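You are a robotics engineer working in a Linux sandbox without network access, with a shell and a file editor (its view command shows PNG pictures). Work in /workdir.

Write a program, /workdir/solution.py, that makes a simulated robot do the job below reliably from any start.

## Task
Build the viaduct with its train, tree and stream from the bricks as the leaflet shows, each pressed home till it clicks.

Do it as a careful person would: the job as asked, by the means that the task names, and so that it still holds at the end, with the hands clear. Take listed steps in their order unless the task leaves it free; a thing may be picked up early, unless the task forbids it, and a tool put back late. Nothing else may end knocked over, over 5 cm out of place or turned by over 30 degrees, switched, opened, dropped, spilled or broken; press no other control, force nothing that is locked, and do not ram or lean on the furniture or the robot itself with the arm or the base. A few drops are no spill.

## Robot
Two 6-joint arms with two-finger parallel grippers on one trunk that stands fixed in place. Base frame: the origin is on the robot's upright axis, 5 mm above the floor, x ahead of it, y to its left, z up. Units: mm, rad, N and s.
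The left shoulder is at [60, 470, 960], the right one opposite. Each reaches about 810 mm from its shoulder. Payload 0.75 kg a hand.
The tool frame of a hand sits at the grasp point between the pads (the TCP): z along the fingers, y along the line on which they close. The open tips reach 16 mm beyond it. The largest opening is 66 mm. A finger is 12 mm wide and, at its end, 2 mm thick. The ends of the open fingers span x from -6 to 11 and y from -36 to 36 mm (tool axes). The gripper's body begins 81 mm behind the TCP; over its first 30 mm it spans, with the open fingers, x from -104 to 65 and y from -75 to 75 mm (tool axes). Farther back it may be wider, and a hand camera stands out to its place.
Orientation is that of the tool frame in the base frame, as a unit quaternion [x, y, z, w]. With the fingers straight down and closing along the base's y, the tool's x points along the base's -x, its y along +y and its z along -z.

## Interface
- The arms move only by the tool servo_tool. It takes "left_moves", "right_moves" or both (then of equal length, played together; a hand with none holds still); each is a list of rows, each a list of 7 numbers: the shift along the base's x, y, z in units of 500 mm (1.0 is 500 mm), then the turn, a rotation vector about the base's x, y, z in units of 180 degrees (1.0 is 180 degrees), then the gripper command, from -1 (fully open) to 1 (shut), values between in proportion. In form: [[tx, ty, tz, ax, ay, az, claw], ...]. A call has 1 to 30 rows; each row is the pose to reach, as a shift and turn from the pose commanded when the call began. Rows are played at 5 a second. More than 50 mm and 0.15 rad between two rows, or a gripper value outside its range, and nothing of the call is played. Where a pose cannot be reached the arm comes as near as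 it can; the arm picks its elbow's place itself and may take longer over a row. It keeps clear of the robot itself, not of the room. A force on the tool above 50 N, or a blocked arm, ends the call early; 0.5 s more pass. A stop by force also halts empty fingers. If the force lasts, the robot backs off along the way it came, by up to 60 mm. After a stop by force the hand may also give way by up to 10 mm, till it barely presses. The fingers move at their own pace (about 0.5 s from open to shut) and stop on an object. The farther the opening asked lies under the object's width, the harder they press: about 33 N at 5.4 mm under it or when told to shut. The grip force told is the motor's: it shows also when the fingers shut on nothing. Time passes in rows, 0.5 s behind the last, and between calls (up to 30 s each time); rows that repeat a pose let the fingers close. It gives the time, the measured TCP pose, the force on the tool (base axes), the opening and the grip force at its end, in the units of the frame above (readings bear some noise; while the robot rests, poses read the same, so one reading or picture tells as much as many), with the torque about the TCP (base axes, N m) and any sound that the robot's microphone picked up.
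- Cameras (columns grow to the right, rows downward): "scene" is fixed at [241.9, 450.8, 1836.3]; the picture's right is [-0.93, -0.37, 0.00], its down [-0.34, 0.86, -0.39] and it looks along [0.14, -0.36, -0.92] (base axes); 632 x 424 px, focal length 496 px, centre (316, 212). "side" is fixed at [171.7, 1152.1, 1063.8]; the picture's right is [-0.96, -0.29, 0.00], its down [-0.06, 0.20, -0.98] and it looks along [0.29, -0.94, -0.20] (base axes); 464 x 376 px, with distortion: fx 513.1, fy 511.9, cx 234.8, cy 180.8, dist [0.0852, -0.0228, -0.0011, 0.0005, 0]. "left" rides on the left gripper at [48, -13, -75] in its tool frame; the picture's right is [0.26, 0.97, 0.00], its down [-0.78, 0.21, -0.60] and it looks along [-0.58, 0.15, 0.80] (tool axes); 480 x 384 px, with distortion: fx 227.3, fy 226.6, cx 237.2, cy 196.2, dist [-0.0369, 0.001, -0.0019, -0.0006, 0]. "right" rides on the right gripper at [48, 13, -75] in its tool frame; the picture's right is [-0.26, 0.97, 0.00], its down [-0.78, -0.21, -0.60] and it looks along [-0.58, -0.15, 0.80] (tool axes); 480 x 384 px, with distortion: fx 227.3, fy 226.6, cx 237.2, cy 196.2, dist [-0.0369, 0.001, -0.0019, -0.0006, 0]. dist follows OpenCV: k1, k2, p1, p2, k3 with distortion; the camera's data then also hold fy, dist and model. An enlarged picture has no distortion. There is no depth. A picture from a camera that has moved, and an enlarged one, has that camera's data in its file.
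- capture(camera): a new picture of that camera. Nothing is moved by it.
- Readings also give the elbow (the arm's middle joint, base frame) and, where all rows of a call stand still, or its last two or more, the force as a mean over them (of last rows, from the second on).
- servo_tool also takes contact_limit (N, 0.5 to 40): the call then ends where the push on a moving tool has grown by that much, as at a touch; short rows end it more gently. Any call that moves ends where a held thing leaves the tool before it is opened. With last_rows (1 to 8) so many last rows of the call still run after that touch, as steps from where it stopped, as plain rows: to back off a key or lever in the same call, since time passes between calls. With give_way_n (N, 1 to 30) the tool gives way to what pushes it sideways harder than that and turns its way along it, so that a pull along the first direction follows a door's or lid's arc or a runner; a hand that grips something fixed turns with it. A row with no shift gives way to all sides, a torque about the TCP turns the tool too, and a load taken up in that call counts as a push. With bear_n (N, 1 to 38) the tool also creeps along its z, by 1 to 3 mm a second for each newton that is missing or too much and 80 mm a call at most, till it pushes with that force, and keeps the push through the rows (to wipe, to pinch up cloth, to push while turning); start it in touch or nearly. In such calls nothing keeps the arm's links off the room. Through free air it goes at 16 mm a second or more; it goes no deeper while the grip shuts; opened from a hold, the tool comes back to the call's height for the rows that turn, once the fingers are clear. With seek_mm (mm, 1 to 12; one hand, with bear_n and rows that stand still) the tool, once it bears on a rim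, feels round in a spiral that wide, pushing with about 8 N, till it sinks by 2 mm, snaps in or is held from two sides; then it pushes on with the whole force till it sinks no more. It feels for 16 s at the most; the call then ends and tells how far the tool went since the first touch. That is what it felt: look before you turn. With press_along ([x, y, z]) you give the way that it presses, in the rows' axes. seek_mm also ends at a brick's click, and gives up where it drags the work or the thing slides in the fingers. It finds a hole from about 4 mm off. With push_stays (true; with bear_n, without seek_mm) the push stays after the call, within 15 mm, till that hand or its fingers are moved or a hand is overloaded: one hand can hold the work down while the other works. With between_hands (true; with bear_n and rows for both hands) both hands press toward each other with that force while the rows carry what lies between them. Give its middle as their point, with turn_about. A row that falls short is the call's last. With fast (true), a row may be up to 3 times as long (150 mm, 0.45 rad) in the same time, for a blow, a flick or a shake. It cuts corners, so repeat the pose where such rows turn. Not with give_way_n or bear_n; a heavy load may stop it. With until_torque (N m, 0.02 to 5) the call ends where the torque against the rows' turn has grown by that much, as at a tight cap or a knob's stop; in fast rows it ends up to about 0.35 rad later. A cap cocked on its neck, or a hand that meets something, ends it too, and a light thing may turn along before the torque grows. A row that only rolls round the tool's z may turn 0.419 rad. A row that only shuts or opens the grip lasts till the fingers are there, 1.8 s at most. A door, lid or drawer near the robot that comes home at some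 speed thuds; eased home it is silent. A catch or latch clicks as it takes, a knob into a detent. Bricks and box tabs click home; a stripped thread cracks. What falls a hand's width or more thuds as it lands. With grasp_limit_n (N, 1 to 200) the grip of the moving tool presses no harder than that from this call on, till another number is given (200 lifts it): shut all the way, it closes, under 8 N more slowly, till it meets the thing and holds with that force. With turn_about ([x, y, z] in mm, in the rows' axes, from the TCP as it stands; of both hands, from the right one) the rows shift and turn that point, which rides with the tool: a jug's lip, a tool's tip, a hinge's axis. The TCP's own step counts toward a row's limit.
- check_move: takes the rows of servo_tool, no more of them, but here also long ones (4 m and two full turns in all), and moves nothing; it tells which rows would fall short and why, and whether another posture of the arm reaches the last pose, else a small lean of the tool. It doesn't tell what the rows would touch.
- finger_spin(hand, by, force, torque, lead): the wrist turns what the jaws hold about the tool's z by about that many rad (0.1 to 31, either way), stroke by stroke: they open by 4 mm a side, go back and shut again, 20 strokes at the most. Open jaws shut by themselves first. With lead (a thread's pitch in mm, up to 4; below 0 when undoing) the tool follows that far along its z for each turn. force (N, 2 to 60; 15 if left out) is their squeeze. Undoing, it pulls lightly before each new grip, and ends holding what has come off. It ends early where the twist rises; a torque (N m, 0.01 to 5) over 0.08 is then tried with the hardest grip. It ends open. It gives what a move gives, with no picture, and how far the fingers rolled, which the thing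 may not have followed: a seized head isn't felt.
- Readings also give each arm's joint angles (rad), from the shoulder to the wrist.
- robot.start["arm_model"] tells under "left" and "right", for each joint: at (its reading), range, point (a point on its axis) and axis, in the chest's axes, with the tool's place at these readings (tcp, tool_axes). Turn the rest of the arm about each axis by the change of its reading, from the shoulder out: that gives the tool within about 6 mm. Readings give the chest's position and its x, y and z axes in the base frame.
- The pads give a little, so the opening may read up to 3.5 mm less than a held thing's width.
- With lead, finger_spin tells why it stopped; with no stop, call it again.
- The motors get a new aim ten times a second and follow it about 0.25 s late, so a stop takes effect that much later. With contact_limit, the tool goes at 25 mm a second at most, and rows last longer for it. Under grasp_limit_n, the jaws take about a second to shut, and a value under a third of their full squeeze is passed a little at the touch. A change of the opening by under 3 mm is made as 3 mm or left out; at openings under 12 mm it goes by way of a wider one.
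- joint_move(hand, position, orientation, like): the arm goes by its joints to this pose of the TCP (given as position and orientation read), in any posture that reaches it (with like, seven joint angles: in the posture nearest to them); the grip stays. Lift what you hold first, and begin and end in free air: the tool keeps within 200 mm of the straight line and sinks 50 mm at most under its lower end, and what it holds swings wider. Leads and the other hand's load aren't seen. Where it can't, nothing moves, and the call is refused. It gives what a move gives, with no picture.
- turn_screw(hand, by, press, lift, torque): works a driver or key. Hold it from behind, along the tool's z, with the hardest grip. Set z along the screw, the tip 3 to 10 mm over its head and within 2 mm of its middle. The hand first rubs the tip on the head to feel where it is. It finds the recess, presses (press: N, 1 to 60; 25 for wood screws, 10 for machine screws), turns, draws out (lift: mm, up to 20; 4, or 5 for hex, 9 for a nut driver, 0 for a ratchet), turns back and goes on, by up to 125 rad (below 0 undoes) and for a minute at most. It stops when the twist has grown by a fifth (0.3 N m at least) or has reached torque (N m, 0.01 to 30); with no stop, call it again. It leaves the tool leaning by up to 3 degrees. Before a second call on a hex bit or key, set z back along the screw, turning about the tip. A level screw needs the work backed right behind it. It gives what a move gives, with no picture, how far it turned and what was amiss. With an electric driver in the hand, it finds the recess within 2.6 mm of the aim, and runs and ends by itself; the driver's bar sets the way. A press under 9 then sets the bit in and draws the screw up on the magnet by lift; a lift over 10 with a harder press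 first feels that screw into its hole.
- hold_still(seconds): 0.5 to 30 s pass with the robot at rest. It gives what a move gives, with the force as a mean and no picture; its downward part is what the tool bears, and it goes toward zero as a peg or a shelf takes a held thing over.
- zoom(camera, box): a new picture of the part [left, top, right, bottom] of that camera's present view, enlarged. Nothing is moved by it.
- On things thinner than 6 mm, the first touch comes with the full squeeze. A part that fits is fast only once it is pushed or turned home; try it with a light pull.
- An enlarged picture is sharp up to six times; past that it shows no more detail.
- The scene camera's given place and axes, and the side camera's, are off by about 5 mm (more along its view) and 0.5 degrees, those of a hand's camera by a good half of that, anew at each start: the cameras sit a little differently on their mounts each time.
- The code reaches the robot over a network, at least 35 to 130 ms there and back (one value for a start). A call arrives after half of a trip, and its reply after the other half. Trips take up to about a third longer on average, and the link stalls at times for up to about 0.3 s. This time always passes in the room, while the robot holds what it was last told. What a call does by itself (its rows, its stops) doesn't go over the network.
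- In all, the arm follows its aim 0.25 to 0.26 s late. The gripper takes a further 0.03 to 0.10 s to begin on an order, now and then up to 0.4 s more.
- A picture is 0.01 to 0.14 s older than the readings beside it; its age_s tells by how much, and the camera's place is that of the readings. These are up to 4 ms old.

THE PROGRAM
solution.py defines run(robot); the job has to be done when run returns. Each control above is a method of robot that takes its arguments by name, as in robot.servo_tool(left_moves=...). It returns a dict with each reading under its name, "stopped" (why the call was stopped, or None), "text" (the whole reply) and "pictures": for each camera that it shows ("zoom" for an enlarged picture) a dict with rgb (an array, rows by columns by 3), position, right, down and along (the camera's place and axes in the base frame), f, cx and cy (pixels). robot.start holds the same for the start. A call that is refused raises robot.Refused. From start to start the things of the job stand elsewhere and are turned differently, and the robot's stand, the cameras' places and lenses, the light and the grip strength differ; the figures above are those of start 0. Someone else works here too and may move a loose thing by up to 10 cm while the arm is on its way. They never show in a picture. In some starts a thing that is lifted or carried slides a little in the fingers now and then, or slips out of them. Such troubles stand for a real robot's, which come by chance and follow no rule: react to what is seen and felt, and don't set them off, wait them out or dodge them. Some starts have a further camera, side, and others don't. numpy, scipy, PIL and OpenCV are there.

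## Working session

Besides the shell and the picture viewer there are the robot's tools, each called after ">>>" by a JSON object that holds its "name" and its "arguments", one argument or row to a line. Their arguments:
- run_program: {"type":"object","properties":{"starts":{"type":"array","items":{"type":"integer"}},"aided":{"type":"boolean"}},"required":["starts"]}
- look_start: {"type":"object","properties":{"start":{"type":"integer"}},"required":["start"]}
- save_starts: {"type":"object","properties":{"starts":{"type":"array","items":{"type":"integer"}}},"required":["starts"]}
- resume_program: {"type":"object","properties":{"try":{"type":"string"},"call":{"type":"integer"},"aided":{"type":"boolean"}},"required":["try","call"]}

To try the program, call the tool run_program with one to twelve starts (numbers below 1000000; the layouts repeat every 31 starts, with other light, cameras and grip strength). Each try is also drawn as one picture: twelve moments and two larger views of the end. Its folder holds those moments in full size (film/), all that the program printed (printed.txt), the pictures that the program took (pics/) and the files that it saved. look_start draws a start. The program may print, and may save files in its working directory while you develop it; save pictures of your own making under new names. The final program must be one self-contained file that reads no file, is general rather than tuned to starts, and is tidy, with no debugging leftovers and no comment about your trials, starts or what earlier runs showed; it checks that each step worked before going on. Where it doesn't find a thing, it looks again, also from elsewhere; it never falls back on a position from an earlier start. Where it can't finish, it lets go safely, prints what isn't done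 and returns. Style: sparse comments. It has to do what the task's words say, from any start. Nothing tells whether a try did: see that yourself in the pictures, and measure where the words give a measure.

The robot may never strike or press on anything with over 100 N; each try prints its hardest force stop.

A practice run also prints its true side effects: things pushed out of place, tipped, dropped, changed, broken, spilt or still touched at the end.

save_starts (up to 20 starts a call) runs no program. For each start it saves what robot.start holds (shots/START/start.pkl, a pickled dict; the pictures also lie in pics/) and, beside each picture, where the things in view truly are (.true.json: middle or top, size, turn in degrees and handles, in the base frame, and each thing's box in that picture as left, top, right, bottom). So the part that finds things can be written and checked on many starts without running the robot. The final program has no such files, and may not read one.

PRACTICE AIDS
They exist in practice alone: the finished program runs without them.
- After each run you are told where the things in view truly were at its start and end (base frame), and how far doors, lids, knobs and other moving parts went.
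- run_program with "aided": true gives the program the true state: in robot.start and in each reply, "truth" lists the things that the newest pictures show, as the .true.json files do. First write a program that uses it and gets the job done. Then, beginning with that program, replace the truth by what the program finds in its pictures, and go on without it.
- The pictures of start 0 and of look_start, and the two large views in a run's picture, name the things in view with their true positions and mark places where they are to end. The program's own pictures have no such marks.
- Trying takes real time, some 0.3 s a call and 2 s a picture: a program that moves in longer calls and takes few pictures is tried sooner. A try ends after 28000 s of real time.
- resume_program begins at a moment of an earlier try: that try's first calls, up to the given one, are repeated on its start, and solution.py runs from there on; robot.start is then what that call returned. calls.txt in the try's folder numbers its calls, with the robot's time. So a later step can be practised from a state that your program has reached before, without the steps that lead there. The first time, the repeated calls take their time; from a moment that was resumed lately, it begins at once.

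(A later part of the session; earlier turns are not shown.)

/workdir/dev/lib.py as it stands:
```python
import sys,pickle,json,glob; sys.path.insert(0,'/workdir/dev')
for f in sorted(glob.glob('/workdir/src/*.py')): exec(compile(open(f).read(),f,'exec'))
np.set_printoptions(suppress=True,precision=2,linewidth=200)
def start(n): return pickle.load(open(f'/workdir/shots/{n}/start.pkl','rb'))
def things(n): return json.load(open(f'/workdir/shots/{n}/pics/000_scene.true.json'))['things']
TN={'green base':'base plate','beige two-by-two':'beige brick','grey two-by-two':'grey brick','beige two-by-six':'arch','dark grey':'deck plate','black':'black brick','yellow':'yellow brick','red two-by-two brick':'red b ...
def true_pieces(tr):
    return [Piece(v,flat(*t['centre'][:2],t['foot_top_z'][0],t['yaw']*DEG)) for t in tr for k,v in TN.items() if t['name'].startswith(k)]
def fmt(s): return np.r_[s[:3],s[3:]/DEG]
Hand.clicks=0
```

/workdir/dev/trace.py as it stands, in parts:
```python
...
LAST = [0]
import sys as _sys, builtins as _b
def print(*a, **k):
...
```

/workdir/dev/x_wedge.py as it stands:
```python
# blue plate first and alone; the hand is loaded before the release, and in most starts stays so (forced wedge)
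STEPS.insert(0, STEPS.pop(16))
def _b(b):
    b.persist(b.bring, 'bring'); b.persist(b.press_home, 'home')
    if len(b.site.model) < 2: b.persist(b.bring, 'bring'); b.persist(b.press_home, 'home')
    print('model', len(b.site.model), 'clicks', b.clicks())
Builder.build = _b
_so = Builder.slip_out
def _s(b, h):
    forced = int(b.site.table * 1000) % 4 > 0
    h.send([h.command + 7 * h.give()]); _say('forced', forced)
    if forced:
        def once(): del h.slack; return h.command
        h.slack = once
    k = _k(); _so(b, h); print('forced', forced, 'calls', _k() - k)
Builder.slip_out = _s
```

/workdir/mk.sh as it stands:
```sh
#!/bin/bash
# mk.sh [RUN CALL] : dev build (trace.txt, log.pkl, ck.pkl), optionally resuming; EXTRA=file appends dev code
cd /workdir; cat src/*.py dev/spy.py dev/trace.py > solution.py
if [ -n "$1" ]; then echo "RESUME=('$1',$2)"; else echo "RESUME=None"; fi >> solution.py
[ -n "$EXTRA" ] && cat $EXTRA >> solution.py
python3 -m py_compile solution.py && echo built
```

>>> {"name": "run_program", "arguments": {
  "starts": [149,118,135,136,143,146],
  "aided": true
}}

```text
start 149: the program crashed; ended at 10 s after 15 calls; force stops 0; side effects: none; picture: runs/041_start149/film.png
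truly, at the start (base frame, mm): green base plate middle [346.0, 220.0, 752.0], turned 102.0 degrees; beige two-by-two brick middle [287.0, 537.0, 758.0], turned 158.0 degrees; beige two-by-two brick middle [512.0, -38.0, 758.0], turned 166.0 degrees; beige two-by-two brick middle [523.0, 103.0, 758.0], turned -180.0 degrees; grey two-by-two brick middle [526.0, 185.0, 758.0], turned -87.0 degrees; grey two-by-two brick middle [583.0, 134.0, 758.0], turned 75.0 degrees; grey two-by-two brick middle [435.0, 231.0, 758.0], turned -142.0 degrees; beige two-by-six arch brick middle [407.0, -29.0, 758.0], turned -78.0 degrees; beige two-by-six arch brick middle [328.0, -87.0, 758.0], turned -77.0 degrees; dark grey two-by-four building plate middle [371.0, 485.0, 752.0], turned -38.0 degrees; dark grey two-by-four building plate middle [519.0, 491.0, 752.0], turned -7.0 degrees; dark grey two-by-four building plate middle [485.0, 419.0, 752.0], turned 28.0 degrees; black two-by-four brick middle [584.0, -19.0, 758.0], turned -62.0 degrees; yellow two-by-three brick middle [501.0, 563.0, 758.0], turned 22.0 degrees; red two-by-two brick middle [349.0, 59.0, 758.0], turned -134.0 degrees; red two-by-two sloped brick middle [442.0, 485.0, 758.0], turned 124.0 degrees
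truly, at the end (base frame, mm): green base plate middle [346.0, 220.0, 752.0], turned 102.0 degrees; beige two-by-two brick middle [287.0, 537.0, 758.0], turned 158.0 degrees; beige two-by-two brick middle [512.0, -38.0, 758.0], turned 166.0 degrees; beige two-by-two brick middle [523.0, 103.0, 758.0], turned -180.0 degrees; grey two-by-two brick middle [526.0, 185.0, 758.0], turned -87.0 degrees; grey two-by-two brick middle [583.0, 134.0, 758.0], turned 75.0 degrees; grey two-by-two brick middle [435.0, 231.0, 758.0], turned -142.0 degrees; beige two-by-six arch brick middle [407.0, -29.0, 758.0], turned -78.0 degrees; beige two-by-six arch brick middle [328.0, -87.0, 758.0], turned -77.0 degrees; dark grey two-by-four building plate middle [371.0, 485.0, 752.0], turned -38.0 degrees; dark grey two-by-four building plate middle [519.0, 491.0, 752.0], turned -7.0 degrees; dark grey two-by-four building plate middle [485.0, 419.0, 752.0], turned 28.0 degrees; black two-by-four brick middle [584.0, -19.0, 758.0], turned -62.0 degrees; yellow two-by-three brick middle [501.0, 563.0, 758.0], turned 22.0 degrees; red two-by-two brick middle [349.0, 59.0, 758.0], turned -134.0 degrees; red two-by-two sloped brick middle [442.0, 485.0, 758.0], turned 124.0 degrees
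ooking over the table")
    ~~~~~~~~~~~~^^^^^^^^^^^^^^^^^^^^^^^^^^^^^^^^^^^^^^^^^^^^^
  File "solution.py", line 1641, in persist
    self.take_stock()
    ~~~~~~~~~~~~~~~^^
  File "solution.py", line 1554, in take_stock
    self.site.survey(self.robot)
    ~~~~~~~~~~~~~~~~^^^^^^^^^^^^
  File "solution.py", line 1982, in g
    if after: after(r, self, *a, **k)
              ~~~~~^^^^^^^^^^^^^^^^^^
  File "solution.py", line 2023, in <lambda>
    _wrap(Site, 'survey', lambda r, s, *a: _say('survey', len(s.loose), 'of', len(s.to_do), 'table %.1f' % s.table, s.base.T[:2, 3].round()))
                                           ~~~~^^^^^^^^^^^^^^^^^^^^^^^^^^^^^^^^^^^^^^^^^^^^^^^^^^^^^^^^^^^^^^^^^^^^^^^^^^^^^^^^^^^^^^^^^^^^^
  File "solution.py", line 1976, in _say
    def _say(*a): print('#%d' % _k(), *a, file=TR, flush=True)
                  ~~~~~^^^^^^^^^^^^^^^^^^^^^^^^^^^^^^^^^^^^^^^
  File "solution.py", line 2042, in print
    _b.print(*a, **k)
    ^^^^^^^^
AttributeError: 'function' object has no attribute 'print'

During handling of the above exception, another exception occurred:

Traceback (most recent call last):
  File "solution.py", line 2053, in run
    except Exception: _say(traceback.format_exc()); print('EXC', traceback.format_exc()[-200:])
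                      ~~~~^^^^^^^^^^^^^^^^^^^^^^^^
  File "solution.py", line 1976, in _say
    def _say(*a): print('#%d' % _k(), *a, file=TR, flush=True)
                  ~~~~~^^^^^^^^^^^^^^^^^^^^^^^^^^^^^^^^^^^^^^^
  File "solution.py", line 2042, in print
    _b.print(*a, **k)
    ^^^^^^^^
AttributeError: 'function' object has no attribute 'print'

During handling of the above exception, another exception occurred:

Traceback (most recent call last):
  File "solution.py", line 2054, in run
    finally: _say('END real=%.0f' % (time.time() - T0)); SPY.save(); pickle.dump(CK, open('ck.pkl', 'wb')); pickle.dump((K0, PK), open('pk.pkl', 'wb'))
             ~~~~^^^^^^^^^^^^^^^^^^^^^^^^^^^^^^^^^^^^^^
  File "solution.py", line 1976, in _say
    def _say(*a): print('#%d' % _k(), *a, file=TR, flush=True)
                  ~~~~~^^^^^^^^^^^^^^^^^^^^^^^^^^^^^^^^^^^^^^^
  File "solution.py", line 2042, in print
    _b.print(*a, **k)
    ^^^^^^^^
AttributeError: 'function' object has no attribute 'print'

start 118: the program crashed; ended at 10 s after 21 calls; force stops 0; side effects: none; picture: runs/041_start118/film.png
truly, at the start (base frame, mm): green base plate middle [346.0, 220.0, 752.0], turned 102.0 degrees; beige two-by-two brick middle [287.0, 537.0, 758.0], turned 158.0 degrees; beige two-by-two brick middle [512.0, -38.0, 758.0], turned 166.0 degrees; beige two-by-two brick middle [523.0, 103.0, 758.0], turned -180.0 degrees; grey two-by-two brick middle [526.0, 185.0, 758.0], turned -87.0 degrees; grey two-by-two brick middle [583.0, 134.0, 758.0], turned 75.0 degrees; grey two-by-two brick middle [435.0, 231.0, 758.0], turned -142.0 degrees; beige two-by-six arch brick middle [407.0, -29.0, 758.0], turned -78.0 degrees; beige two-by-six arch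 brick middle [328.0, -87.0, 758.0], turned -77.0 degrees; dark grey two-by-four building plate middle [371.0, 485.0, 752.0], turned -38.0 degrees; dark grey two-by-four building plate middle [519.0, 491.0, 752.0], turned -7.0 degrees; dark grey two-by-four building plate middle [485.0, 419.0, 752.0], turned 28.0 degrees; black two-by-four brick middle [584.0, -19.0, 758.0], turned -62.0 degrees; yellow two-by-three brick middle [501.0, 563.0, 758.0], turned 22.0 degrees; red two-by-two brick middle [349.0, 59.0, 758.0], turned -134.0 degrees; red two-by-two sloped brick middle [442.0, 485.0, 758.0], turned 124.0 degrees
truly, at the end (base frame, mm): green base plate middle [346.0, 220.0, 752.0], turned 102.0 degrees; beige two-by-two brick middle [287.0, 537.0, 758.0], turned 158.0 degrees; beige two-by-two brick middle [512.0, -38.0, 758.0], turned 166.0 degrees; beige two-by-two brick middle [523.0, 103.0, 758.0], turned -180.0 degrees; grey two-by-two brick middle [526.0, 185.0, 758.0], turned -87.0 degrees; grey two-by-two brick middle [583.0, 134.0, 758.0], turned 75.0 degrees; grey two-by-two brick middle [435.0, 231.0, 758.0], turned -142.0 degrees; beige two-by-six arch brick middle [407.0, -29.0, 758.0], turned -78.0 degrees; beige two-by-six arch brick middle [328.0, -87.0, 758.0], turned -77.0 degrees; dark grey two-by-four building plate middle [371.0, 485.0, 752.0], turned -38.0 degrees; dark grey two-by-four building plate middle [519.0, 491.0, 752.0], turned -7.0 degrees; dark grey two-by-four building plate middle [485.0, 419.0, 752.0], turned 28.0 degrees; black two-by-four brick middle [584.0, -19.0, 758.0], turned -62.0 degrees; yellow two-by-three brick middle [501.0, 563.0, 758.0], turned 22.0 degrees; red two-by-two brick middle [349.0, 59.0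, 758.0], turned -134.0 degrees; red two-by-two sloped brick middle [442.0, 485.0, 758.0], turned 124.0 degrees
ooking over the table")
    ~~~~~~~~~~~~^^^^^^^^^^^^^^^^^^^^^^^^^^^^^^^^^^^^^^^^^^^^^
  File "solution.py", line 1641, in persist
    self.take_stock()
    ~~~~~~~~~~~~~~~^^
  File "solution.py", line 1554, in take_stock
    self.site.survey(self.robot)
    ~~~~~~~~~~~~~~~~^^^^^^^^^^^^
  File "solution.py", line 1982, in g
    if after: after(r, self, *a, **k)
              ~~~~~^^^^^^^^^^^^^^^^^^
  File "solution.py", line 2023, in <lambda>
    _wrap(Site, 'survey', lambda r, s, *a: _say('survey', len(s.loose), 'of', len(s.to_do), 'table %.1f' % s.table, s.base.T[:2, 3].round()))
                                           ~~~~^^^^^^^^^^^^^^^^^^^^^^^^^^^^^^^^^^^^^^^^^^^^^^^^^^^^^^^^^^^^^^^^^^^^^^^^^^^^^^^^^^^^^^^^^^^^^
  File "solution.py", line 1976, in _say
    def _say(*a): print('#%d' % _k(), *a, file=TR, flush=True)
                  ~~~~~^^^^^^^^^^^^^^^^^^^^^^^^^^^^^^^^^^^^^^^
  File "solution.py", line 2042, in print
    _b.print(*a, **k)
    ^^^^^^^^
AttributeError: 'function' object has no attribute 'print'

During handling of the above exception, another exception occurred:

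Traceback (most recent call last):
  File "solution.py", line 2053, in run
    except Exception: _say(traceback.format_exc()); print('EXC', traceback.format_exc()[-200:])
                      ~~~~^^^^^^^^^^^^^^^^^^^^^^^^
  File "solution.py", line 1976, in _say
    def _say(*a): print('#%d' % _k(), *a, file=TR, flush=True)
                  ~~~~~^^^^^^^^^^^^^^^^^^^^^^^^^^^^^^^^^^^^^^^
  File "solution.py", line 2042, in print
    _b.print(*a, **k)
    ^^^^^^^^
AttributeError: 'function' object has no attribute 'print'

During handling of the above exception, another exception occurred:

Traceback (most recent call last):
  File "solution.py", line 2054, in run
    finally: _say('END real=%.0f' % (time.time() - T0)); SPY.save(); pickle.dump(CK, open('ck.pkl', 'wb')); pickle.dump((K0, PK), open('pk.pkl', 'wb'))
             ~~~~^^^^^^^^^^^^^^^^^^^^^^^^^^^^^^^^^^^^^^
  File "solution.py", line 1976, in _say
    def _say(*a): print('#%d' % _k(), *a, file=TR, flush=True)
                  ~~~~~^^^^^^^^^^^^^^^^^^^^^^^^^^^^^^^^^^^^^^^
  File "solution.py", line 2042, in print
    _b.print(*a, **k)
    ^^^^^^^^
AttributeError: 'function' object has no attribute 'print'

start 135: the program crashed; ended at 11 s after 20 calls; force stops 0; side effects: none; picture: runs/041_start135/film.png
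truly, at the start (base frame, mm): green base plate middle [370.0, 108.0, 745.0], turned 89.0 degrees; beige two-by-two brick middle [312.0, 293.0, 751.0], turned 180.0 degrees; beige two-by-two brick middle [288.0, -175.0, 751.0], turned -86.0 degrees; beige two-by-two brick middle [375.0, -119.0, 751.0], turned -150.0 degrees; grey two-by-two brick middle [586.0, 63.0, 751.0], turned 41.0 degrees; grey two-by-two brick middle [372.0, -69.0, 751.0], turned 177.0 degrees; grey two-by-two brick middle [575.0, 139.0, 751.0], turned -152.0 degrees; beige two-by-six arch brick middle [502.0, -186.0, 751.0], turned -82.0 degrees; beige two-by-six arch brick middle [314.0, -83.0, 751.0], turned -93.0 degrees; dark grey two-by-four building plate middle [460.0, 387.0, 745.0], turned 90.0 degrees; dark grey two-by-four building plate middle [350.0, 359.0, 745.0], turned -56.0 degrees; dark grey two-by-four building plate middle [451.0, 289.0, 745.0], turned -159.0 degrees; black two-by-four brick middle [567.0, -49.0, 751.0], turned -76.0 degrees; yellow two-by-three brick middle [537.0, 420.0, 751.0], turned 123.0 degrees; red two-by-two brick middle [584.0, -134.0, 751.0], turned -133.0 degrees; red two-by-two sloped brick middle [570.0, 304.0, 751.0], turned 22.0 degrees
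truly, at the end (base frame, mm): green base plate middle [370.0, 108.0, 745.0], turned 89.0 degrees; beige two-by-two brick middle [312.0, 293.0, 751.0], turned 180.0 degrees; beige two-by-two brick middle [288.0, -175.0, 751.0], turned -86.0 degrees; beige two-by-two brick middle [375.0, -119.0, 751.0], turned -150.0 degrees; grey two-by-two brick middle [586.0, 63.0, 751.0], turned 41.0 degrees; grey two-by-two brick middle [372.0, -69.0, 751.0], turned 177.0 degrees; grey two-by-two brick middle [575.0, 139.0, 751.0], turned -152.0 degrees; beige two-by-six arch brick middle [502.0, -186.0, 751.0], turned -82.0 degrees; beige two-by-six arch brick middle [314.0, -83.0, 751.0], turned -93.0 degrees; dark grey two-by-four building plate middle [460.0, 387.0, 745.0], turned 90.0 degrees; dark grey two-by-four building plate middle [350.0, 359.0, 745.0], turned -56.0 degrees; dark grey two-by-four building plate middle [451.0, 289.0, 745.0], turned -159.0 degrees; black two-by-four brick middle [567.0, -49.0, 751.0], turned -76.0 degrees; yellow two-by-three brick middle [537.0, 420.0, 751.0], turned 123.0 degrees; red two-by-two brick middle [584.0, -134.0, 751.0], turned -133.0 degrees; red two-by-two sloped brick middle [570.0, 304.0, 751.0], turned 22.0 degrees
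ooking over the table")
    ~~~~~~~~~~~~^^^^^^^^^^^^^^^^^^^^^^^^^^^^^^^^^^^^^^^^^^^^^
  File "solution.py", line 1641, in persist
    self.take_stock()
    ~~~~~~~~~~~~~~~^^
  File "solution.py", line 1554, in take_stock
    self.site.survey(self.robot)
    ~~~~~~~~~~~~~~~~^^^^^^^^^^^^
  File "solution.py", line 1982, in g
    if after: after(r, self, *a, **k)
              ~~~~~^^^^^^^^^^^^^^^^^^
  File "solution.py", line 2023, in <lambda>
    _wrap(Site, 'survey', lambda r, s, *a: _say('survey', len(s.loose), 'of', len(s.to_do), 'table %.1f' % s.table, s.base.T[:2, 3].round()))
                                           ~~~~^^^^^^^^^^^^^^^^^^^^^^^^^^^^^^^^^^^^^^^^^^^^^^^^^^^^^^^^^^^^^^^^^^^^^^^^^^^^^^^^^^^^^^^^^^^^^
  File "solution.py", line 1976, in _say
    def _say(*a): print('#%d' % _k(), *a, file=TR, flush=True)
                  ~~~~~^^^^^^^^^^^^^^^^^^^^^^^^^^^^^^^^^^^^^^^
  File "solution.py", line 2042, in print
    _b.print(*a, **k)
    ^^^^^^^^
AttributeError: 'function' object has no attribute 'print'

During handling of the above exception, another exception occurred:

Traceback (most recent call last):
  File "solution.py", line 2053, in run
    except Exception: _say(traceback.format_exc()); print('EXC', traceback.format_exc()[-200:])
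                      ~~~~^^^^^^^^^^^^^^^^^^^^^^^^
  File "solution.py", line 1976, in _say
    def _say(*a): print('#%d' % _k(), *a, file=TR, flush=True)
                  ~~~~~^^^^^^^^^^^^^^^^^^^^^^^^^^^^^^^^^^^^^^^
  File "solution.py", line 2042, in print
    _b.print(*a, **k)
    ^^^^^^^^
AttributeError: 'function' object has no attribute 'print'

During handling of the above exception, another exception occurred:

Traceback (most recent call last):
  File "solution.py", line 2054, in run
    finally: _say('END real=%.0f' % (time.time() - T0)); SPY.save(); pickle.dump(CK, open('ck.pkl', 'wb')); pickle.dump((K0, PK), open('pk.pkl', 'wb'))
             ~~~~^^^^^^^^^^^^^^^^^^^^^^^^^^^^^^^^^^^^^^
  File "solution.py", line 1976, in _say
    def _say(*a): print('#%d' % _k(), *a, file=TR, flush=True)
                  ~~~~~^^^^^^^^^^^^^^^^^^^^^^^^^^^^^^^^^^^^^^^
  File "solution.py", line 2042, in print
    _b.print(*a, **k)
    ^^^^^^^^
AttributeError: 'function' object has no attribute 'print'

start 136: the program crashed; ended at 9 s after 16 calls; force stops 0; side effects: none; picture: runs/041_start136/film.png
truly, at the start (base frame, mm): green base plate middle [412.0, 110.0, 739.0], turned 78.0 degrees; beige two-by-two brick middle [515.0, 265.0, 745.0], turned 95.0 degrees; beige two-by-two brick middle [581.0, -166.0, 745.0], turned 64.0 degrees; beige two-by-two brick middle [363.0, -130.0, 745.0], turned -120.0 degrees; grey two-by-two brick middle [498.0, 96.0, 745.0], turned 142.0 degrees; grey two-by-two brick middle [398.0, -75.0, 745.0], turned 122.0 degrees; grey two-by-two brick middle [620.0, 42.0, 745.0], turned -68.0 degrees; beige two-by-six arch brick middle [454.0, -187.0, 745.0], turned 147.0 degrees; beige two-by-six arch brick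 middle [322.0, -67.0, 745.0], turned -104.0 degrees; dark grey two-by-four building plate middle [404.0, 309.0, 739.0], turned -138.0 degrees; dark grey two-by-four building plate middle [619.0, 335.0, 739.0], turned 177.0 degrees; dark grey two-by-four building plate middle [604.0, 279.0, 739.0], turned 176.0 degrees; black two-by-four brick middle [596.0, -47.0, 745.0], turned -169.0 degrees; yellow two-by-three brick middle [511.0, 332.0, 745.0], turned -138.0 degrees; red two-by-two brick middle [549.0, -251.0, 745.0], turned 136.0 degrees; red two-by-two sloped brick middle [687.0, 322.0, 745.0], turned 116.0 degrees
truly, at the end (base frame, mm): green base plate middle [412.0, 110.0, 739.0], turned 78.0 degrees; beige two-by-two brick middle [515.0, 265.0, 745.0], turned 95.0 degrees; beige two-by-two brick middle [581.0, -166.0, 745.0], turned 64.0 degrees; beige two-by-two brick middle [363.0, -130.0, 745.0], turned -120.0 degrees; grey two-by-two brick middle [498.0, 96.0, 745.0], turned 142.0 degrees; grey two-by-two brick middle [398.0, -75.0, 745.0], turned 122.0 degrees; grey two-by-two brick middle [620.0, 42.0, 745.0], turned -68.0 degrees; beige two-by-six arch brick middle [454.0, -187.0, 745.0], turned 147.0 degrees; beige two-by-six arch brick middle [322.0, -67.0, 745.0], turned -104.0 degrees; dark grey two-by-four building plate middle [404.0, 309.0, 739.0], turned -138.0 degrees; dark grey two-by-four building plate middle [619.0, 335.0, 739.0], turned 177.0 degrees; dark grey two-by-four building plate middle [604.0, 279.0, 739.0], turned 176.0 degrees; black two-by-four brick middle [596.0, -47.0, 745.0], turned -169.0 degrees; yellow two-by-three brick middle [511.0, 332.0, 745.0], turned -138.0 degrees; red two-by-two brick middle [549.0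, -251.0, 745.0], turned 136.0 degrees; red two-by-two sloped brick middle [687.0, 322.0, 745.0], turned 116.0 degrees
ooking over the table")
    ~~~~~~~~~~~~^^^^^^^^^^^^^^^^^^^^^^^^^^^^^^^^^^^^^^^^^^^^^
  File "solution.py", line 1641, in persist
    self.take_stock()
    ~~~~~~~~~~~~~~~^^
  File "solution.py", line 1554, in take_stock
    self.site.survey(self.robot)
    ~~~~~~~~~~~~~~~~^^^^^^^^^^^^
  File "solution.py", line 1982, in g
    if after: after(r, self, *a, **k)
              ~~~~~^^^^^^^^^^^^^^^^^^
  File "solution.py", line 2023, in <lambda>
    _wrap(Site, 'survey', lambda r, s, *a: _say('survey', len(s.loose), 'of', len(s.to_do), 'table %.1f' % s.table, s.base.T[:2, 3].round()))
                                           ~~~~^^^^^^^^^^^^^^^^^^^^^^^^^^^^^^^^^^^^^^^^^^^^^^^^^^^^^^^^^^^^^^^^^^^^^^^^^^^^^^^^^^^^^^^^^^^^^
  File "solution.py", line 1976, in _say
    def _say(*a): print('#%d' % _k(), *a, file=TR, flush=True)
                  ~~~~~^^^^^^^^^^^^^^^^^^^^^^^^^^^^^^^^^^^^^^^
  File "solution.py", line 2042, in print
    _b.print(*a, **k)
    ^^^^^^^^
AttributeError: 'function' object has no attribute 'print'

During handling of the above exception, another exception occurred:

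Traceback (most recent call last):
  File "solution.py", line 2053, in run
    except Exception: _say(traceback.format_exc()); print('EXC', traceback.format_exc()[-200:])
                      ~~~~^^^^^^^^^^^^^^^^^^^^^^^^
  File "solution.py", line 1976, in _say
    def _say(*a): print('#%d' % _k(), *a, file=TR, flush=True)
                  ~~~~~^^^^^^^^^^^^^^^^^^^^^^^^^^^^^^^^^^^^^^^
  File "solution.py", line 2042, in print
    _b.print(*a, **k)
    ^^^^^^^^
AttributeError: 'function' object has no attribute 'print'

During handling of the above exception, another exception occurred:

Traceback (most recent call last):
  File "solution.py", line 2054, in run
    finally: _say('END real=%.0f' % (time.time() - T0)); SPY.save(); pickle.dump(CK, open('ck.pkl', 'wb')); pickle.dump((K0, PK), open('pk.pkl', 'wb'))
             ~~~~^^^^^^^^^^^^^^^^^^^^^^^^^^^^^^^^^^^^^^
  File "solution.py", line 1976, in _say
    def _say(*a): print('#%d' % _k(), *a, file=TR, flush=True)
                  ~~~~~^^^^^^^^^^^^^^^^^^^^^^^^^^^^^^^^^^^^^^^
  File "solution.py", line 2042, in print
    _b.print(*a, **k)
    ^^^^^^^^
AttributeError: 'function' object has no attribute 'print'

start 143: the program crashed; ended at 10 s after 19 calls; force stops 0; side effects: none; picture: runs/041_start143/film.png
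truly, at the start (base frame, mm): green base plate middle [359.0, 62.0, 749.0], turned 95.0 degrees; beige two-by-two brick middle [432.0, 225.0, 755.0], turned -108.0 degrees; beige two-by-two brick middle [392.0, -225.0, 755.0], turned -32.0 degrees; beige two-by-two brick middle [504.0, -52.0, 755.0], turned 98.0 degrees; grey two-by-two brick middle [498.0, 10.0, 755.0], turned -86.0 degrees; grey two-by-two brick middle [327.0, -252.0, 755.0], turned -157.0 degrees; grey two-by-two brick middle [564.0, 57.0, 755.0], turned 171.0 degrees; beige two-by-six arch brick middle [592.0, -85.0, 755.0], turned 72.0 degrees; beige two-by-six arch brick middle [322.0, -133.0, 755.0], turned -87.0 degrees; dark grey two-by-four building plate middle [412.0, 301.0, 749.0], turned -82.0 degrees; dark grey two-by-four building plate middle [468.0, 377.0, 749.0], turned -14.0 degrees; dark grey two-by-four building plate middle [564.0, 291.0, 749.0], turned -128.0 degrees; black two-by-four brick middle [508.0, -129.0, 755.0], turned 96.0 degrees; yellow two-by-three brick middle [291.0, 269.0, 755.0], turned 144.0 degrees; red two-by-two brick middle [612.0, -184.0, 755.0], turned -1.0 degrees; red two-by-two sloped brick middle [563.0, 368.0, 755.0], turned 85.0 degrees
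truly, at the end (base frame, mm): green base plate middle [359.0, 62.0, 749.0], turned 95.0 degrees; beige two-by-two brick middle [432.0, 225.0, 755.0], turned -108.0 degrees; beige two-by-two brick middle [392.0, -225.0, 755.0], turned -32.0 degrees; beige two-by-two brick middle [504.0, -52.0, 755.0], turned 98.0 degrees; grey two-by-two brick middle [498.0, 10.0, 755.0], turned -86.0 degrees; grey two-by-two brick middle [327.0, -252.0, 755.0], turned -157.0 degrees; grey two-by-two brick middle [564.0, 57.0, 755.0], turned 171.0 degrees; beige two-by-six arch brick middle [592.0, -85.0, 755.0], turned 72.0 degrees; beige two-by-six arch brick middle [322.0, -133.0, 755.0], turned -87.0 degrees; dark grey two-by-four building plate middle [412.0, 301.0, 749.0], turned -82.0 degrees; dark grey two-by-four building plate middle [468.0, 377.0, 749.0], turned -14.0 degrees; dark grey two-by-four building plate middle [564.0, 291.0, 749.0], turned -128.0 degrees; black two-by-four brick middle [508.0, -129.0, 755.0], turned 96.0 degrees; yellow two-by-three brick middle [291.0, 269.0, 755.0], turned 144.0 degrees; red two-by-two brick middle [612.0, -184.0, 755.0], turned -1.0 degrees; red two-by-two sloped brick middle [563.0, 368.0, 755.0], turned 85.0 degrees
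ooking over the table")
    ~~~~~~~~~~~~^^^^^^^^^^^^^^^^^^^^^^^^^^^^^^^^^^^^^^^^^^^^^
  File "solution.py", line 1641, in persist
    self.take_stock()
    ~~~~~~~~~~~~~~~^^
  File "solution.py", line 1554, in take_stock
    self.site.survey(self.robot)
    ~~~~~~~~~~~~~~~~^^^^^^^^^^^^
  File "solution.py", line 1982, in g
    if after: after(r, self, *a, **k)
              ~~~~~^^^^^^^^^^^^^^^^^^
  File "solution.py", line 2023, in <lambda>
    _wrap(Site, 'survey', lambda r, s, *a: _say('survey', len(s.loose), 'of', len(s.to_do), 'table %.1f' % s.table, s.base.T[:2, 3].round()))
                                           ~~~~^^^^^^^^^^^^^^^^^^^^^^^^^^^^^^^^^^^^^^^^^^^^^^^^^^^^^^^^^^^^^^^^^^^^^^^^^^^^^^^^^^^^^^^^^^^^^
  File "solution.py", line 1976, in _say
    def _say(*a): print('#%d' % _k(), *a, file=TR, flush=True)
                  ~~~~~^^^^^^^^^^^^^^^^^^^^^^^^^^^^^^^^^^^^^^^
  File "solution.py", line 2042, in print
    _b.print(*a, **k)
    ^^^^^^^^
AttributeError: 'function' object has no attribute 'print'

During handling of the above exception, another exception occurred:

Traceback (most recent call last):
  File "solution.py", line 2053, in run
    except Exception: _say(traceback.format_exc()); print('EXC', traceback.format_exc()[-200:])
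                      ~~~~^^^^^^^^^^^^^^^^^^^^^^^^
  File "solution.py", line 1976, in _say
    def _say(*a): print('#%d' % _k(), *a, file=TR, flush=True)
                  ~~~~~^^^^^^^^^^^^^^^^^^^^^^^^^^^^^^^^^^^^^^^
  File "solution.py", line 2042, in print
    _b.print(*a, **k)
    ^^^^^^^^
AttributeError: 'function' object has no attribute 'print'

During handling of the above exception, another exception occurred:

Traceback (most recent call last):
  File "solution.py", line 2054, in run
    finally: _say('END real=%.0f' % (time.time() - T0)); SPY.save(); pickle.dump(CK, open('ck.pkl', 'wb')); pickle.dump((K0, PK), open('pk.pkl', 'wb'))
             ~~~~^^^^^^^^^^^^^^^^^^^^^^^^^^^^^^^^^^^^^^
  File "solution.py", line 1976, in _say
    def _say(*a): print('#%d' % _k(), *a, file=TR, flush=True)
                  ~~~~~^^^^^^^^^^^^^^^^^^^^^^^^^^^^^^^^^^^^^^^
  File "solution.py", line 2042, in print
    _b.print(*a, **k)
    ^^^^^^^^
AttributeError: 'function' object has no attribute 'print'

start 146: the program crashed; ended at 10 s after 19 calls; force stops 0; side effects: none; picture: runs/041_start146/film.png
truly, at the start (base frame, mm): green base plate middle [348.0, 182.0, 750.0], turned 98.0 degrees; beige two-by-two brick middle [507.0, 514.0, 756.0], turned 151.0 degrees; beige two-by-two brick middle [479.0, -101.0, 756.0], turned 12.0 degrees; beige two-by-two brick middle [586.0, 97.0, 756.0], turned 58.0 degrees; grey two-by-two brick middle [518.0, 134.0, 756.0], turned -77.0 degrees; grey two-by-two brick middle [397.0, -78.0, 756.0], turned -80.0 degrees; grey two-by-two brick middle [441.0, 248.0, 756.0], turned -175.0 degrees; beige two-by-six arch brick middle [336.0, -130.0, 756.0], turned -174.0 degrees; beige two-by-six arch brick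 middle [358.0, 23.0, 756.0], turned 26.0 degrees; dark grey two-by-four building plate middle [454.0, 427.0, 750.0], turned 63.0 degrees; dark grey two-by-four building plate middle [332.0, 464.0, 750.0], turned -86.0 degrees; dark grey two-by-four building plate middle [542.0, 390.0, 750.0], turned -175.0 degrees; black two-by-four brick middle [451.0, 58.0, 756.0], turned -87.0 degrees; yellow two-by-three brick middle [253.0, 462.0, 756.0], turned -160.0 degrees; red two-by-two brick middle [571.0, -80.0, 756.0], turned 104.0 degrees; red two-by-two sloped brick middle [383.0, 337.0, 756.0], turned 156.0 degrees
truly, at the end (base frame, mm): green base plate middle [348.0, 182.0, 750.0], turned 98.0 degrees; beige two-by-two brick middle [507.0, 514.0, 756.0], turned 151.0 degrees; beige two-by-two brick middle [479.0, -101.0, 756.0], turned 12.0 degrees; beige two-by-two brick middle [586.0, 97.0, 756.0], turned 58.0 degrees; grey two-by-two brick middle [518.0, 134.0, 756.0], turned -77.0 degrees; grey two-by-two brick middle [397.0, -78.0, 756.0], turned -80.0 degrees; grey two-by-two brick middle [441.0, 248.0, 756.0], turned -175.0 degrees; beige two-by-six arch brick middle [336.0, -130.0, 756.0], turned -174.0 degrees; beige two-by-six arch brick middle [358.0, 23.0, 756.0], turned 26.0 degrees; dark grey two-by-four building plate middle [454.0, 427.0, 750.0], turned 63.0 degrees; dark grey two-by-four building plate middle [332.0, 464.0, 750.0], turned -86.0 degrees; dark grey two-by-four building plate middle [542.0, 390.0, 750.0], turned -175.0 degrees; black two-by-four brick middle [451.0, 58.0, 756.0], turned -87.0 degrees; yellow two-by-three brick middle [253.0, 462.0, 756.0], turned -160.0 degrees; red two-by-two brick middle [571.0, -80.0, 756.0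], turned 104.0 degrees; red two-by-two sloped brick middle [383.0, 337.0, 756.0], turned 156.0 degrees
 "solution.py", line 1554, in take_stock
    self.site.survey(self.robot)
    ~~~~~~~~~~~~~~~~^^^^^^^^^^^^
  File "solution.py", line 1981, in g
    r = f(self, *a, **k)
  File "solution.py", line 1981, in g
    r = f(self, *a, **k)
  File "solution.py", line 1065, in survey
    tint = self.find_upright(overview, views, points, strengths)
  File "solution.py", line 1982, in g
    if after: after(r, self, *a, **k)
              ~~~~~^^^^^^^^^^^^^^^^^^
  File "solution.py", line 2024, in <lambda>
    _wrap(Site, 'find_upright', lambda r, s, *a: s.missing() and _say('-' + ','.join(n[:5] for n in s.missing())))
                                                                 ~~~~^^^^^^^^^^^^^^^^^^^^^^^^^^^^^^^^^^^^^^^^^^^^
  File "solution.py", line 1976, in _say
    def _say(*a): print('#%d' % _k(), *a, file=TR, flush=True)
                  ~~~~~^^^^^^^^^^^^^^^^^^^^^^^^^^^^^^^^^^^^^^^
  File "solution.py", line 2042, in print
    _b.print(*a, **k)
    ^^^^^^^^
AttributeError: 'function' object has no attribute 'print'

During handling of the above exception, another exception occurred:

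Traceback (most recent call last):
  File "solution.py", line 2053, in run
    except Exception: _say(traceback.format_exc()); print('EXC', traceback.format_exc()[-200:])
                      ~~~~^^^^^^^^^^^^^^^^^^^^^^^^
  File "solution.py", line 1976, in _say
    def _say(*a): print('#%d' % _k(), *a, file=TR, flush=True)
                  ~~~~~^^^^^^^^^^^^^^^^^^^^^^^^^^^^^^^^^^^^^^^
  File "solution.py", line 2042, in print
    _b.print(*a, **k)
    ^^^^^^^^
AttributeError: 'function' object has no attribute 'print'

During handling of the above exception, another exception occurred:

Traceback (most recent call last):
  File "solution.py", line 2054, in run
    finally: _say('END real=%.0f' % (time.time() - T0)); SPY.save(); pickle.dump(CK, open('ck.pkl', 'wb')); pickle.dump((K0, PK), open('pk.pkl', 'wb'))
             ~~~~^^^^^^^^^^^^^^^^^^^^^^^^^^^^^^^^^^^^^^
  File "solution.py", line 1976, in _say
    def _say(*a): print('#%d' % _k(), *a, file=TR, flush=True)
                  ~~~~~^^^^^^^^^^^^^^^^^^^^^^^^^^^^^^^^^^^^^^^
  File "solution.py", line 2042, in print
    _b.print(*a, **k)
    ^^^^^^^^
AttributeError: 'function' object has no attribute 'print'
```

```bash
cd /workdir && sed -i 's/builtins as _b$/builtins as _builtins/; s/_b\.print/_builtins.print/g' dev/trace.py && EXTRA=dev/x_wedge.py ./mk.sh && timeout 500 python3 dev/mock.py 25 2>&1 | tail -5 | cut -c1-200
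```

```text
built
forced False calls 3
model 2 clicks 1
25 sim time 52
```

>>> {"name": "run_program", "arguments": {
  "starts": [149,135,136,143,146],
  "aided": true
}}

```text
start 149: the program ran to its end; ended at 84 s after 68 calls; force stops 0; side effects: none; picture: runs/042_start149/film.png
truly, at the start (base frame, mm): green base plate middle [346.0, 220.0, 752.0], turned 102.0 degrees; beige two-by-two brick middle [287.0, 537.0, 758.0], turned 158.0 degrees; beige two-by-two brick middle [512.0, -38.0, 758.0], turned 166.0 degrees; beige two-by-two brick middle [523.0, 103.0, 758.0], turned -180.0 degrees; grey two-by-two brick middle [526.0, 185.0, 758.0], turned -87.0 degrees; grey two-by-two brick middle [583.0, 134.0, 758.0], turned 75.0 degrees; grey two-by-two brick middle [435.0, 231.0, 758.0], turned -142.0 degrees; beige two-by-six arch brick middle [407.0, -29.0, 758.0], turned -78.0 degrees; beige two-by-six arch brick middle [328.0, -87.0, 758.0], turned -77.0 degrees; dark grey two-by-four building plate middle [371.0, 485.0, 752.0], turned -38.0 degrees; dark grey two-by-four building plate middle [519.0, 491.0, 752.0], turned -7.0 degrees; dark grey two-by-four building plate middle [485.0, 419.0, 752.0], turned 28.0 degrees; black two-by-four brick middle [584.0, -19.0, 758.0], turned -62.0 degrees; yellow two-by-three brick middle [501.0, 563.0, 758.0], turned 22.0 degrees; red two-by-two brick middle [349.0, 59.0, 758.0], turned -134.0 degrees; red two-by-two sloped brick middle [442.0, 485.0, 758.0], turned 124.0 degrees
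truly, at the end (base frame, mm): green base plate middle [342.0, 221.0, 752.0], turned 102.0 degrees; beige two-by-two brick middle [286.0, 537.0, 758.0], turned 158.0 degrees; beige two-by-two brick middle [512.0, -38.0, 758.0], turned 166.0 degrees; beige two-by-two brick middle [522.0, 103.0, 758.0], turned -180.0 degrees; grey two-by-two brick middle [525.0, 185.0, 758.0], turned -87.0 degrees; grey two-by-two brick middle [583.0, 133.0, 758.0], turned 75.0 degrees; grey two-by-two brick middle [434.0, 231.0, 758.0], turned -142.0 degrees; beige two-by-six arch brick middle [407.0, -29.0, 758.0], turned -78.0 degrees; beige two-by-six arch brick middle [328.0, -87.0, 758.0], turned -77.0 degrees; dark grey two-by-four building plate middle [370.0, 484.0, 752.0], turned -38.0 degrees; dark grey two-by-four building plate middle [518.0, 491.0, 752.0], turned -7.0 degrees; dark grey two-by-four building plate middle [485.0, 418.0, 752.0], turned 28.0 degrees; black two-by-four brick middle [584.0, -19.0, 758.0], turned -62.0 degrees; yellow two-by-three brick middle [500.0, 563.0, 758.0], turned 22.0 degrees; red two-by-two brick middle [348.0, 58.0, 758.0], turned -134.0 degrees; red two-by-two sloped brick middle [441.0, 484.0, 758.0], turned 124.0 degrees
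forced True calls 3
model 2 clicks 1

start 135: the program ran to its end; ended at 69 s after 60 calls; force stops 0; side effects: none; picture: runs/042_start135/film.png
truly, at the start (base frame, mm): green base plate middle [370.0, 108.0, 745.0], turned 89.0 degrees; beige two-by-two brick middle [312.0, 293.0, 751.0], turned 180.0 degrees; beige two-by-two brick middle [288.0, -175.0, 751.0], turned -86.0 degrees; beige two-by-two brick middle [375.0, -119.0, 751.0], turned -150.0 degrees; grey two-by-two brick middle [586.0, 63.0, 751.0], turned 41.0 degrees; grey two-by-two brick middle [372.0, -69.0, 751.0], turned 177.0 degrees; grey two-by-two brick middle [575.0, 139.0, 751.0], turned -152.0 degrees; beige two-by-six arch brick middle [502.0, -186.0, 751.0], turned -82.0 degrees; beige two-by-six arch brick middle [314.0, -83.0, 751.0], turned -93.0 degrees; dark grey two-by-four building plate middle [460.0, 387.0, 745.0], turned 90.0 degrees; dark grey two-by-four building plate middle [350.0, 359.0, 745.0], turned -56.0 degrees; dark grey two-by-four building plate middle [451.0, 289.0, 745.0], turned -159.0 degrees; black two-by-four brick middle [567.0, -49.0, 751.0], turned -76.0 degrees; yellow two-by-three brick middle [537.0, 420.0, 751.0], turned 123.0 degrees; red two-by-two brick middle [584.0, -134.0, 751.0], turned -133.0 degrees; red two-by-two sloped brick middle [570.0, 304.0, 751.0], turned 22.0 degrees
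truly, at the end (base frame, mm): green base plate middle [368.0, 111.0, 745.0], turned 89.0 degrees; beige two-by-two brick middle [312.0, 293.0, 751.0], turned 180.0 degrees; beige two-by-two brick middle [288.0, -175.0, 751.0], turned -86.0 degrees; beige two-by-two brick middle [375.0, -119.0, 751.0], turned -150.0 degrees; grey two-by-two brick middle [586.0, 63.0, 751.0], turned 41.0 degrees; grey two-by-two brick middle [372.0, -69.0, 751.0], turned 177.0 degrees; grey two-by-two brick middle [575.0, 139.0, 751.0], turned -152.0 degrees; beige two-by-six arch brick middle [502.0, -186.0, 751.0], turned -82.0 degrees; beige two-by-six arch brick middle [314.0, -83.0, 751.0], turned -93.0 degrees; dark grey two-by-four building plate middle [460.0, 387.0, 745.0], turned 90.0 degrees; dark grey two-by-four building plate middle [350.0, 359.0, 745.0], turned -56.0 degrees; dark grey two-by-four building plate middle [451.0, 289.0, 745.0], turned -159.0 degrees; black two-by-four brick middle [567.0, -49.0, 751.0], turned -76.0 degrees; yellow two-by-three brick middle [537.0, 420.0, 751.0], turned 123.0 degrees; red two-by-two brick middle [584.0, -134.0, 751.0], turned -133.0 degrees; red two-by-two sloped brick middle [570.0, 304.0, 751.0], turned 22.0 degrees
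forced True calls 3
model 2 clicks 1

start 136: the program ran to its end; ended at 103 s after 84 calls; force stops 0; side effects: none; picture: runs/042_start136/film.png
truly, at the start (base frame, mm): green base plate middle [412.0, 110.0, 739.0], turned 78.0 degrees; beige two-by-two brick middle [515.0, 265.0, 745.0], turned 95.0 degrees; beige two-by-two brick middle [581.0, -166.0, 745.0], turned 64.0 degrees; beige two-by-two brick middle [363.0, -130.0, 745.0], turned -120.0 degrees; grey two-by-two brick middle [498.0, 96.0, 745.0], turned 142.0 degrees; grey two-by-two brick middle [398.0, -75.0, 745.0], turned 122.0 degrees; grey two-by-two brick middle [620.0, 42.0, 745.0], turned -68.0 degrees; beige two-by-six arch brick middle [454.0, -187.0, 745.0], turned 147.0 degrees; beige two-by-six arch brick middle [322.0, -67.0, 745.0], turned -104.0 degrees; dark grey two-by-four building plate middle [404.0, 309.0, 739.0], turned -138.0 degrees; dark grey two-by-four building plate middle [619.0, 335.0, 739.0], turned 177.0 degrees; dark grey two-by-four building plate middle [604.0, 279.0, 739.0], turned 176.0 degrees; black two-by-four brick middle [596.0, -47.0, 745.0], turned -169.0 degrees; yellow two-by-three brick middle [511.0, 332.0, 745.0], turned -138.0 degrees; red two-by-two brick middle [549.0, -251.0, 745.0], turned 136.0 degrees; red two-by-two sloped brick middle [687.0, 322.0, 745.0], turned 116.0 degrees
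truly, at the end (base frame, mm): green base plate middle [415.0, 107.0, 739.0], turned 79.0 degrees; beige two-by-two brick middle [515.0, 265.0, 745.0], turned 95.0 degrees; beige two-by-two brick middle [581.0, -166.0, 745.0], turned 64.0 degrees; beige two-by-two brick middle [363.0, -130.0, 745.0], turned -120.0 degrees; grey two-by-two brick middle [498.0, 96.0, 745.0], turned 142.0 degrees; grey two-by-two brick middle [398.0, -75.0, 745.0], turned 122.0 degrees; grey two-by-two brick middle [620.0, 42.0, 745.0], turned -68.0 degrees; beige two-by-six arch brick middle [454.0, -187.0, 745.0], turned 147.0 degrees; beige two-by-six arch brick middle [322.0, -67.0, 745.0], turned -104.0 degrees; dark grey two-by-four building plate middle [404.0, 309.0, 739.0], turned -138.0 degrees; dark grey two-by-four building plate middle [619.0, 335.0, 739.0], turned 177.0 degrees; dark grey two-by-four building plate middle [604.0, 279.0, 739.0], turned 176.0 degrees; black two-by-four brick middle [596.0, -47.0, 745.0], turned -169.0 degrees; yellow two-by-three brick middle [511.0, 332.0, 745.0], turned -138.0 degrees; red two-by-two brick middle [549.0, -251.0, 745.0], turned 136.0 degrees; red two-by-two sloped brick middle [687.0, 322.0, 745.0], turned 116.0 degrees
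While bring: no studs where the blue plate should be. Looking again.
forced False calls 3
model 2 clicks 1

start 143: the program ran to its end; ended at 66 s after 61 calls; force stops 0; side effects: none; picture: runs/042_start143/film.png
truly, at the start (base frame, mm): green base plate middle [359.0, 62.0, 749.0], turned 95.0 degrees; beige two-by-two brick middle [432.0, 225.0, 755.0], turned -108.0 degrees; beige two-by-two brick middle [392.0, -225.0, 755.0], turned -32.0 degrees; beige two-by-two brick middle [504.0, -52.0, 755.0], turned 98.0 degrees; grey two-by-two brick middle [498.0, 10.0, 755.0], turned -86.0 degrees; grey two-by-two brick middle [327.0, -252.0, 755.0], turned -157.0 degrees; grey two-by-two brick middle [564.0, 57.0, 755.0], turned 171.0 degrees; beige two-by-six arch brick middle [592.0, -85.0, 755.0], turned 72.0 degrees; beige two-by-six arch brick middle [322.0, -133.0, 755.0], turned -87.0 degrees; dark grey two-by-four building plate middle [412.0, 301.0, 749.0], turned -82.0 degrees; dark grey two-by-four building plate middle [468.0, 377.0, 749.0], turned -14.0 degrees; dark grey two-by-four building plate middle [564.0, 291.0, 749.0], turned -128.0 degrees; black two-by-four brick middle [508.0, -129.0, 755.0], turned 96.0 degrees; yellow two-by-three brick middle [291.0, 269.0, 755.0], turned 144.0 degrees; red two-by-two brick middle [612.0, -184.0, 755.0], turned -1.0 degrees; red two-by-two sloped brick middle [563.0, 368.0, 755.0], turned 85.0 degrees
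truly, at the end (base frame, mm): green base plate middle [360.0, 62.0, 749.0], turned 95.0 degrees; beige two-by-two brick middle [432.0, 225.0, 755.0], turned -108.0 degrees; beige two-by-two brick middle [392.0, -225.0, 755.0], turned -32.0 degrees; beige two-by-two brick middle [504.0, -52.0, 755.0], turned 98.0 degrees; grey two-by-two brick middle [498.0, 11.0, 755.0], turned -86.0 degrees; grey two-by-two brick middle [328.0, -252.0, 755.0], turned -157.0 degrees; grey two-by-two brick middle [564.0, 57.0, 755.0], turned 171.0 degrees; beige two-by-six arch brick middle [592.0, -85.0, 755.0], turned 72.0 degrees; beige two-by-six arch brick middle [322.0, -133.0, 755.0], turned -87.0 degrees; dark grey two-by-four building plate middle [412.0, 301.0, 749.0], turned -82.0 degrees; dark grey two-by-four building plate middle [468.0, 377.0, 749.0], turned -14.0 degrees; dark grey two-by-four building plate middle [564.0, 291.0, 749.0], turned -128.0 degrees; black two-by-four brick middle [508.0, -129.0, 755.0], turned 96.0 degrees; yellow two-by-three brick middle [291.0, 269.0, 755.0], turned 144.0 degrees; red two-by-two brick middle [612.0, -184.0, 755.0], turned -1.0 degrees; red two-by-two sloped brick middle [563.0, 368.0, 755.0], turned 85.0 degrees
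forced True calls 3
model 2 clicks 1

start 146: the program ran to its end; ended at 82 s after 69 calls; force stops 0; side effects: none; picture: runs/042_start146/film.png
truly, at the start (base frame, mm): green base plate middle [348.0, 182.0, 750.0], turned 98.0 degrees; beige two-by-two brick middle [507.0, 514.0, 756.0], turned 151.0 degrees; beige two-by-two brick middle [479.0, -101.0, 756.0], turned 12.0 degrees; beige two-by-two brick middle [586.0, 97.0, 756.0], turned 58.0 degrees; grey two-by-two brick middle [518.0, 134.0, 756.0], turned -77.0 degrees; grey two-by-two brick middle [397.0, -78.0, 756.0], turned -80.0 degrees; grey two-by-two brick middle [441.0, 248.0, 756.0], turned -175.0 degrees; beige two-by-six arch brick middle [336.0, -130.0, 756.0], turned -174.0 degrees; beige two-by-six arch brick middle [358.0, 23.0, 756.0], turned 26.0 degrees; dark grey two-by-four building plate middle [454.0, 427.0, 750.0], turned 63.0 degrees; dark grey two-by-four building plate middle [332.0, 464.0, 750.0], turned -86.0 degrees; dark grey two-by-four building plate middle [542.0, 390.0, 750.0], turned -175.0 degrees; black two-by-four brick middle [451.0, 58.0, 756.0], turned -87.0 degrees; yellow two-by-three brick middle [253.0, 462.0, 756.0], turned -160.0 degrees; red two-by-two brick middle [571.0, -80.0, 756.0], turned 104.0 degrees; red two-by-two sloped brick middle [383.0, 337.0, 756.0], turned 156.0 degrees
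truly, at the end (base frame, mm): green base plate middle [347.0, 184.0, 750.0], turned 98.0 degrees; beige two-by-two brick middle [507.0, 514.0, 756.0], turned 151.0 degrees; beige two-by-two brick middle [479.0, -101.0, 756.0], turned 12.0 degrees; beige two-by-two brick middle [586.0, 97.0, 756.0], turned 58.0 degrees; grey two-by-two brick middle [518.0, 134.0, 756.0], turned -77.0 degrees; grey two-by-two brick middle [397.0, -78.0, 756.0], turned -80.0 degrees; grey two-by-two brick middle [441.0, 248.0, 756.0], turned -175.0 degrees; beige two-by-six arch brick middle [336.0, -130.0, 756.0], turned -174.0 degrees; beige two-by-six arch brick middle [358.0, 23.0, 756.0], turned 26.0 degrees; dark grey two-by-four building plate middle [454.0, 427.0, 750.0], turned 63.0 degrees; dark grey two-by-four building plate middle [332.0, 464.0, 750.0], turned -86.0 degrees; dark grey two-by-four building plate middle [542.0, 390.0, 750.0], turned -175.0 degrees; black two-by-four brick middle [451.0, 58.0, 756.0], turned -87.0 degrees; yellow two-by-three brick middle [253.0, 462.0, 756.0], turned -160.0 degrees; red two-by-two brick middle [571.0, -80.0, 756.0], turned 104.0 degrees; red two-by-two sloped brick middle [383.0, 337.0, 756.0], turned 156.0 degrees
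forced False calls 3
model 2 clicks 1
```

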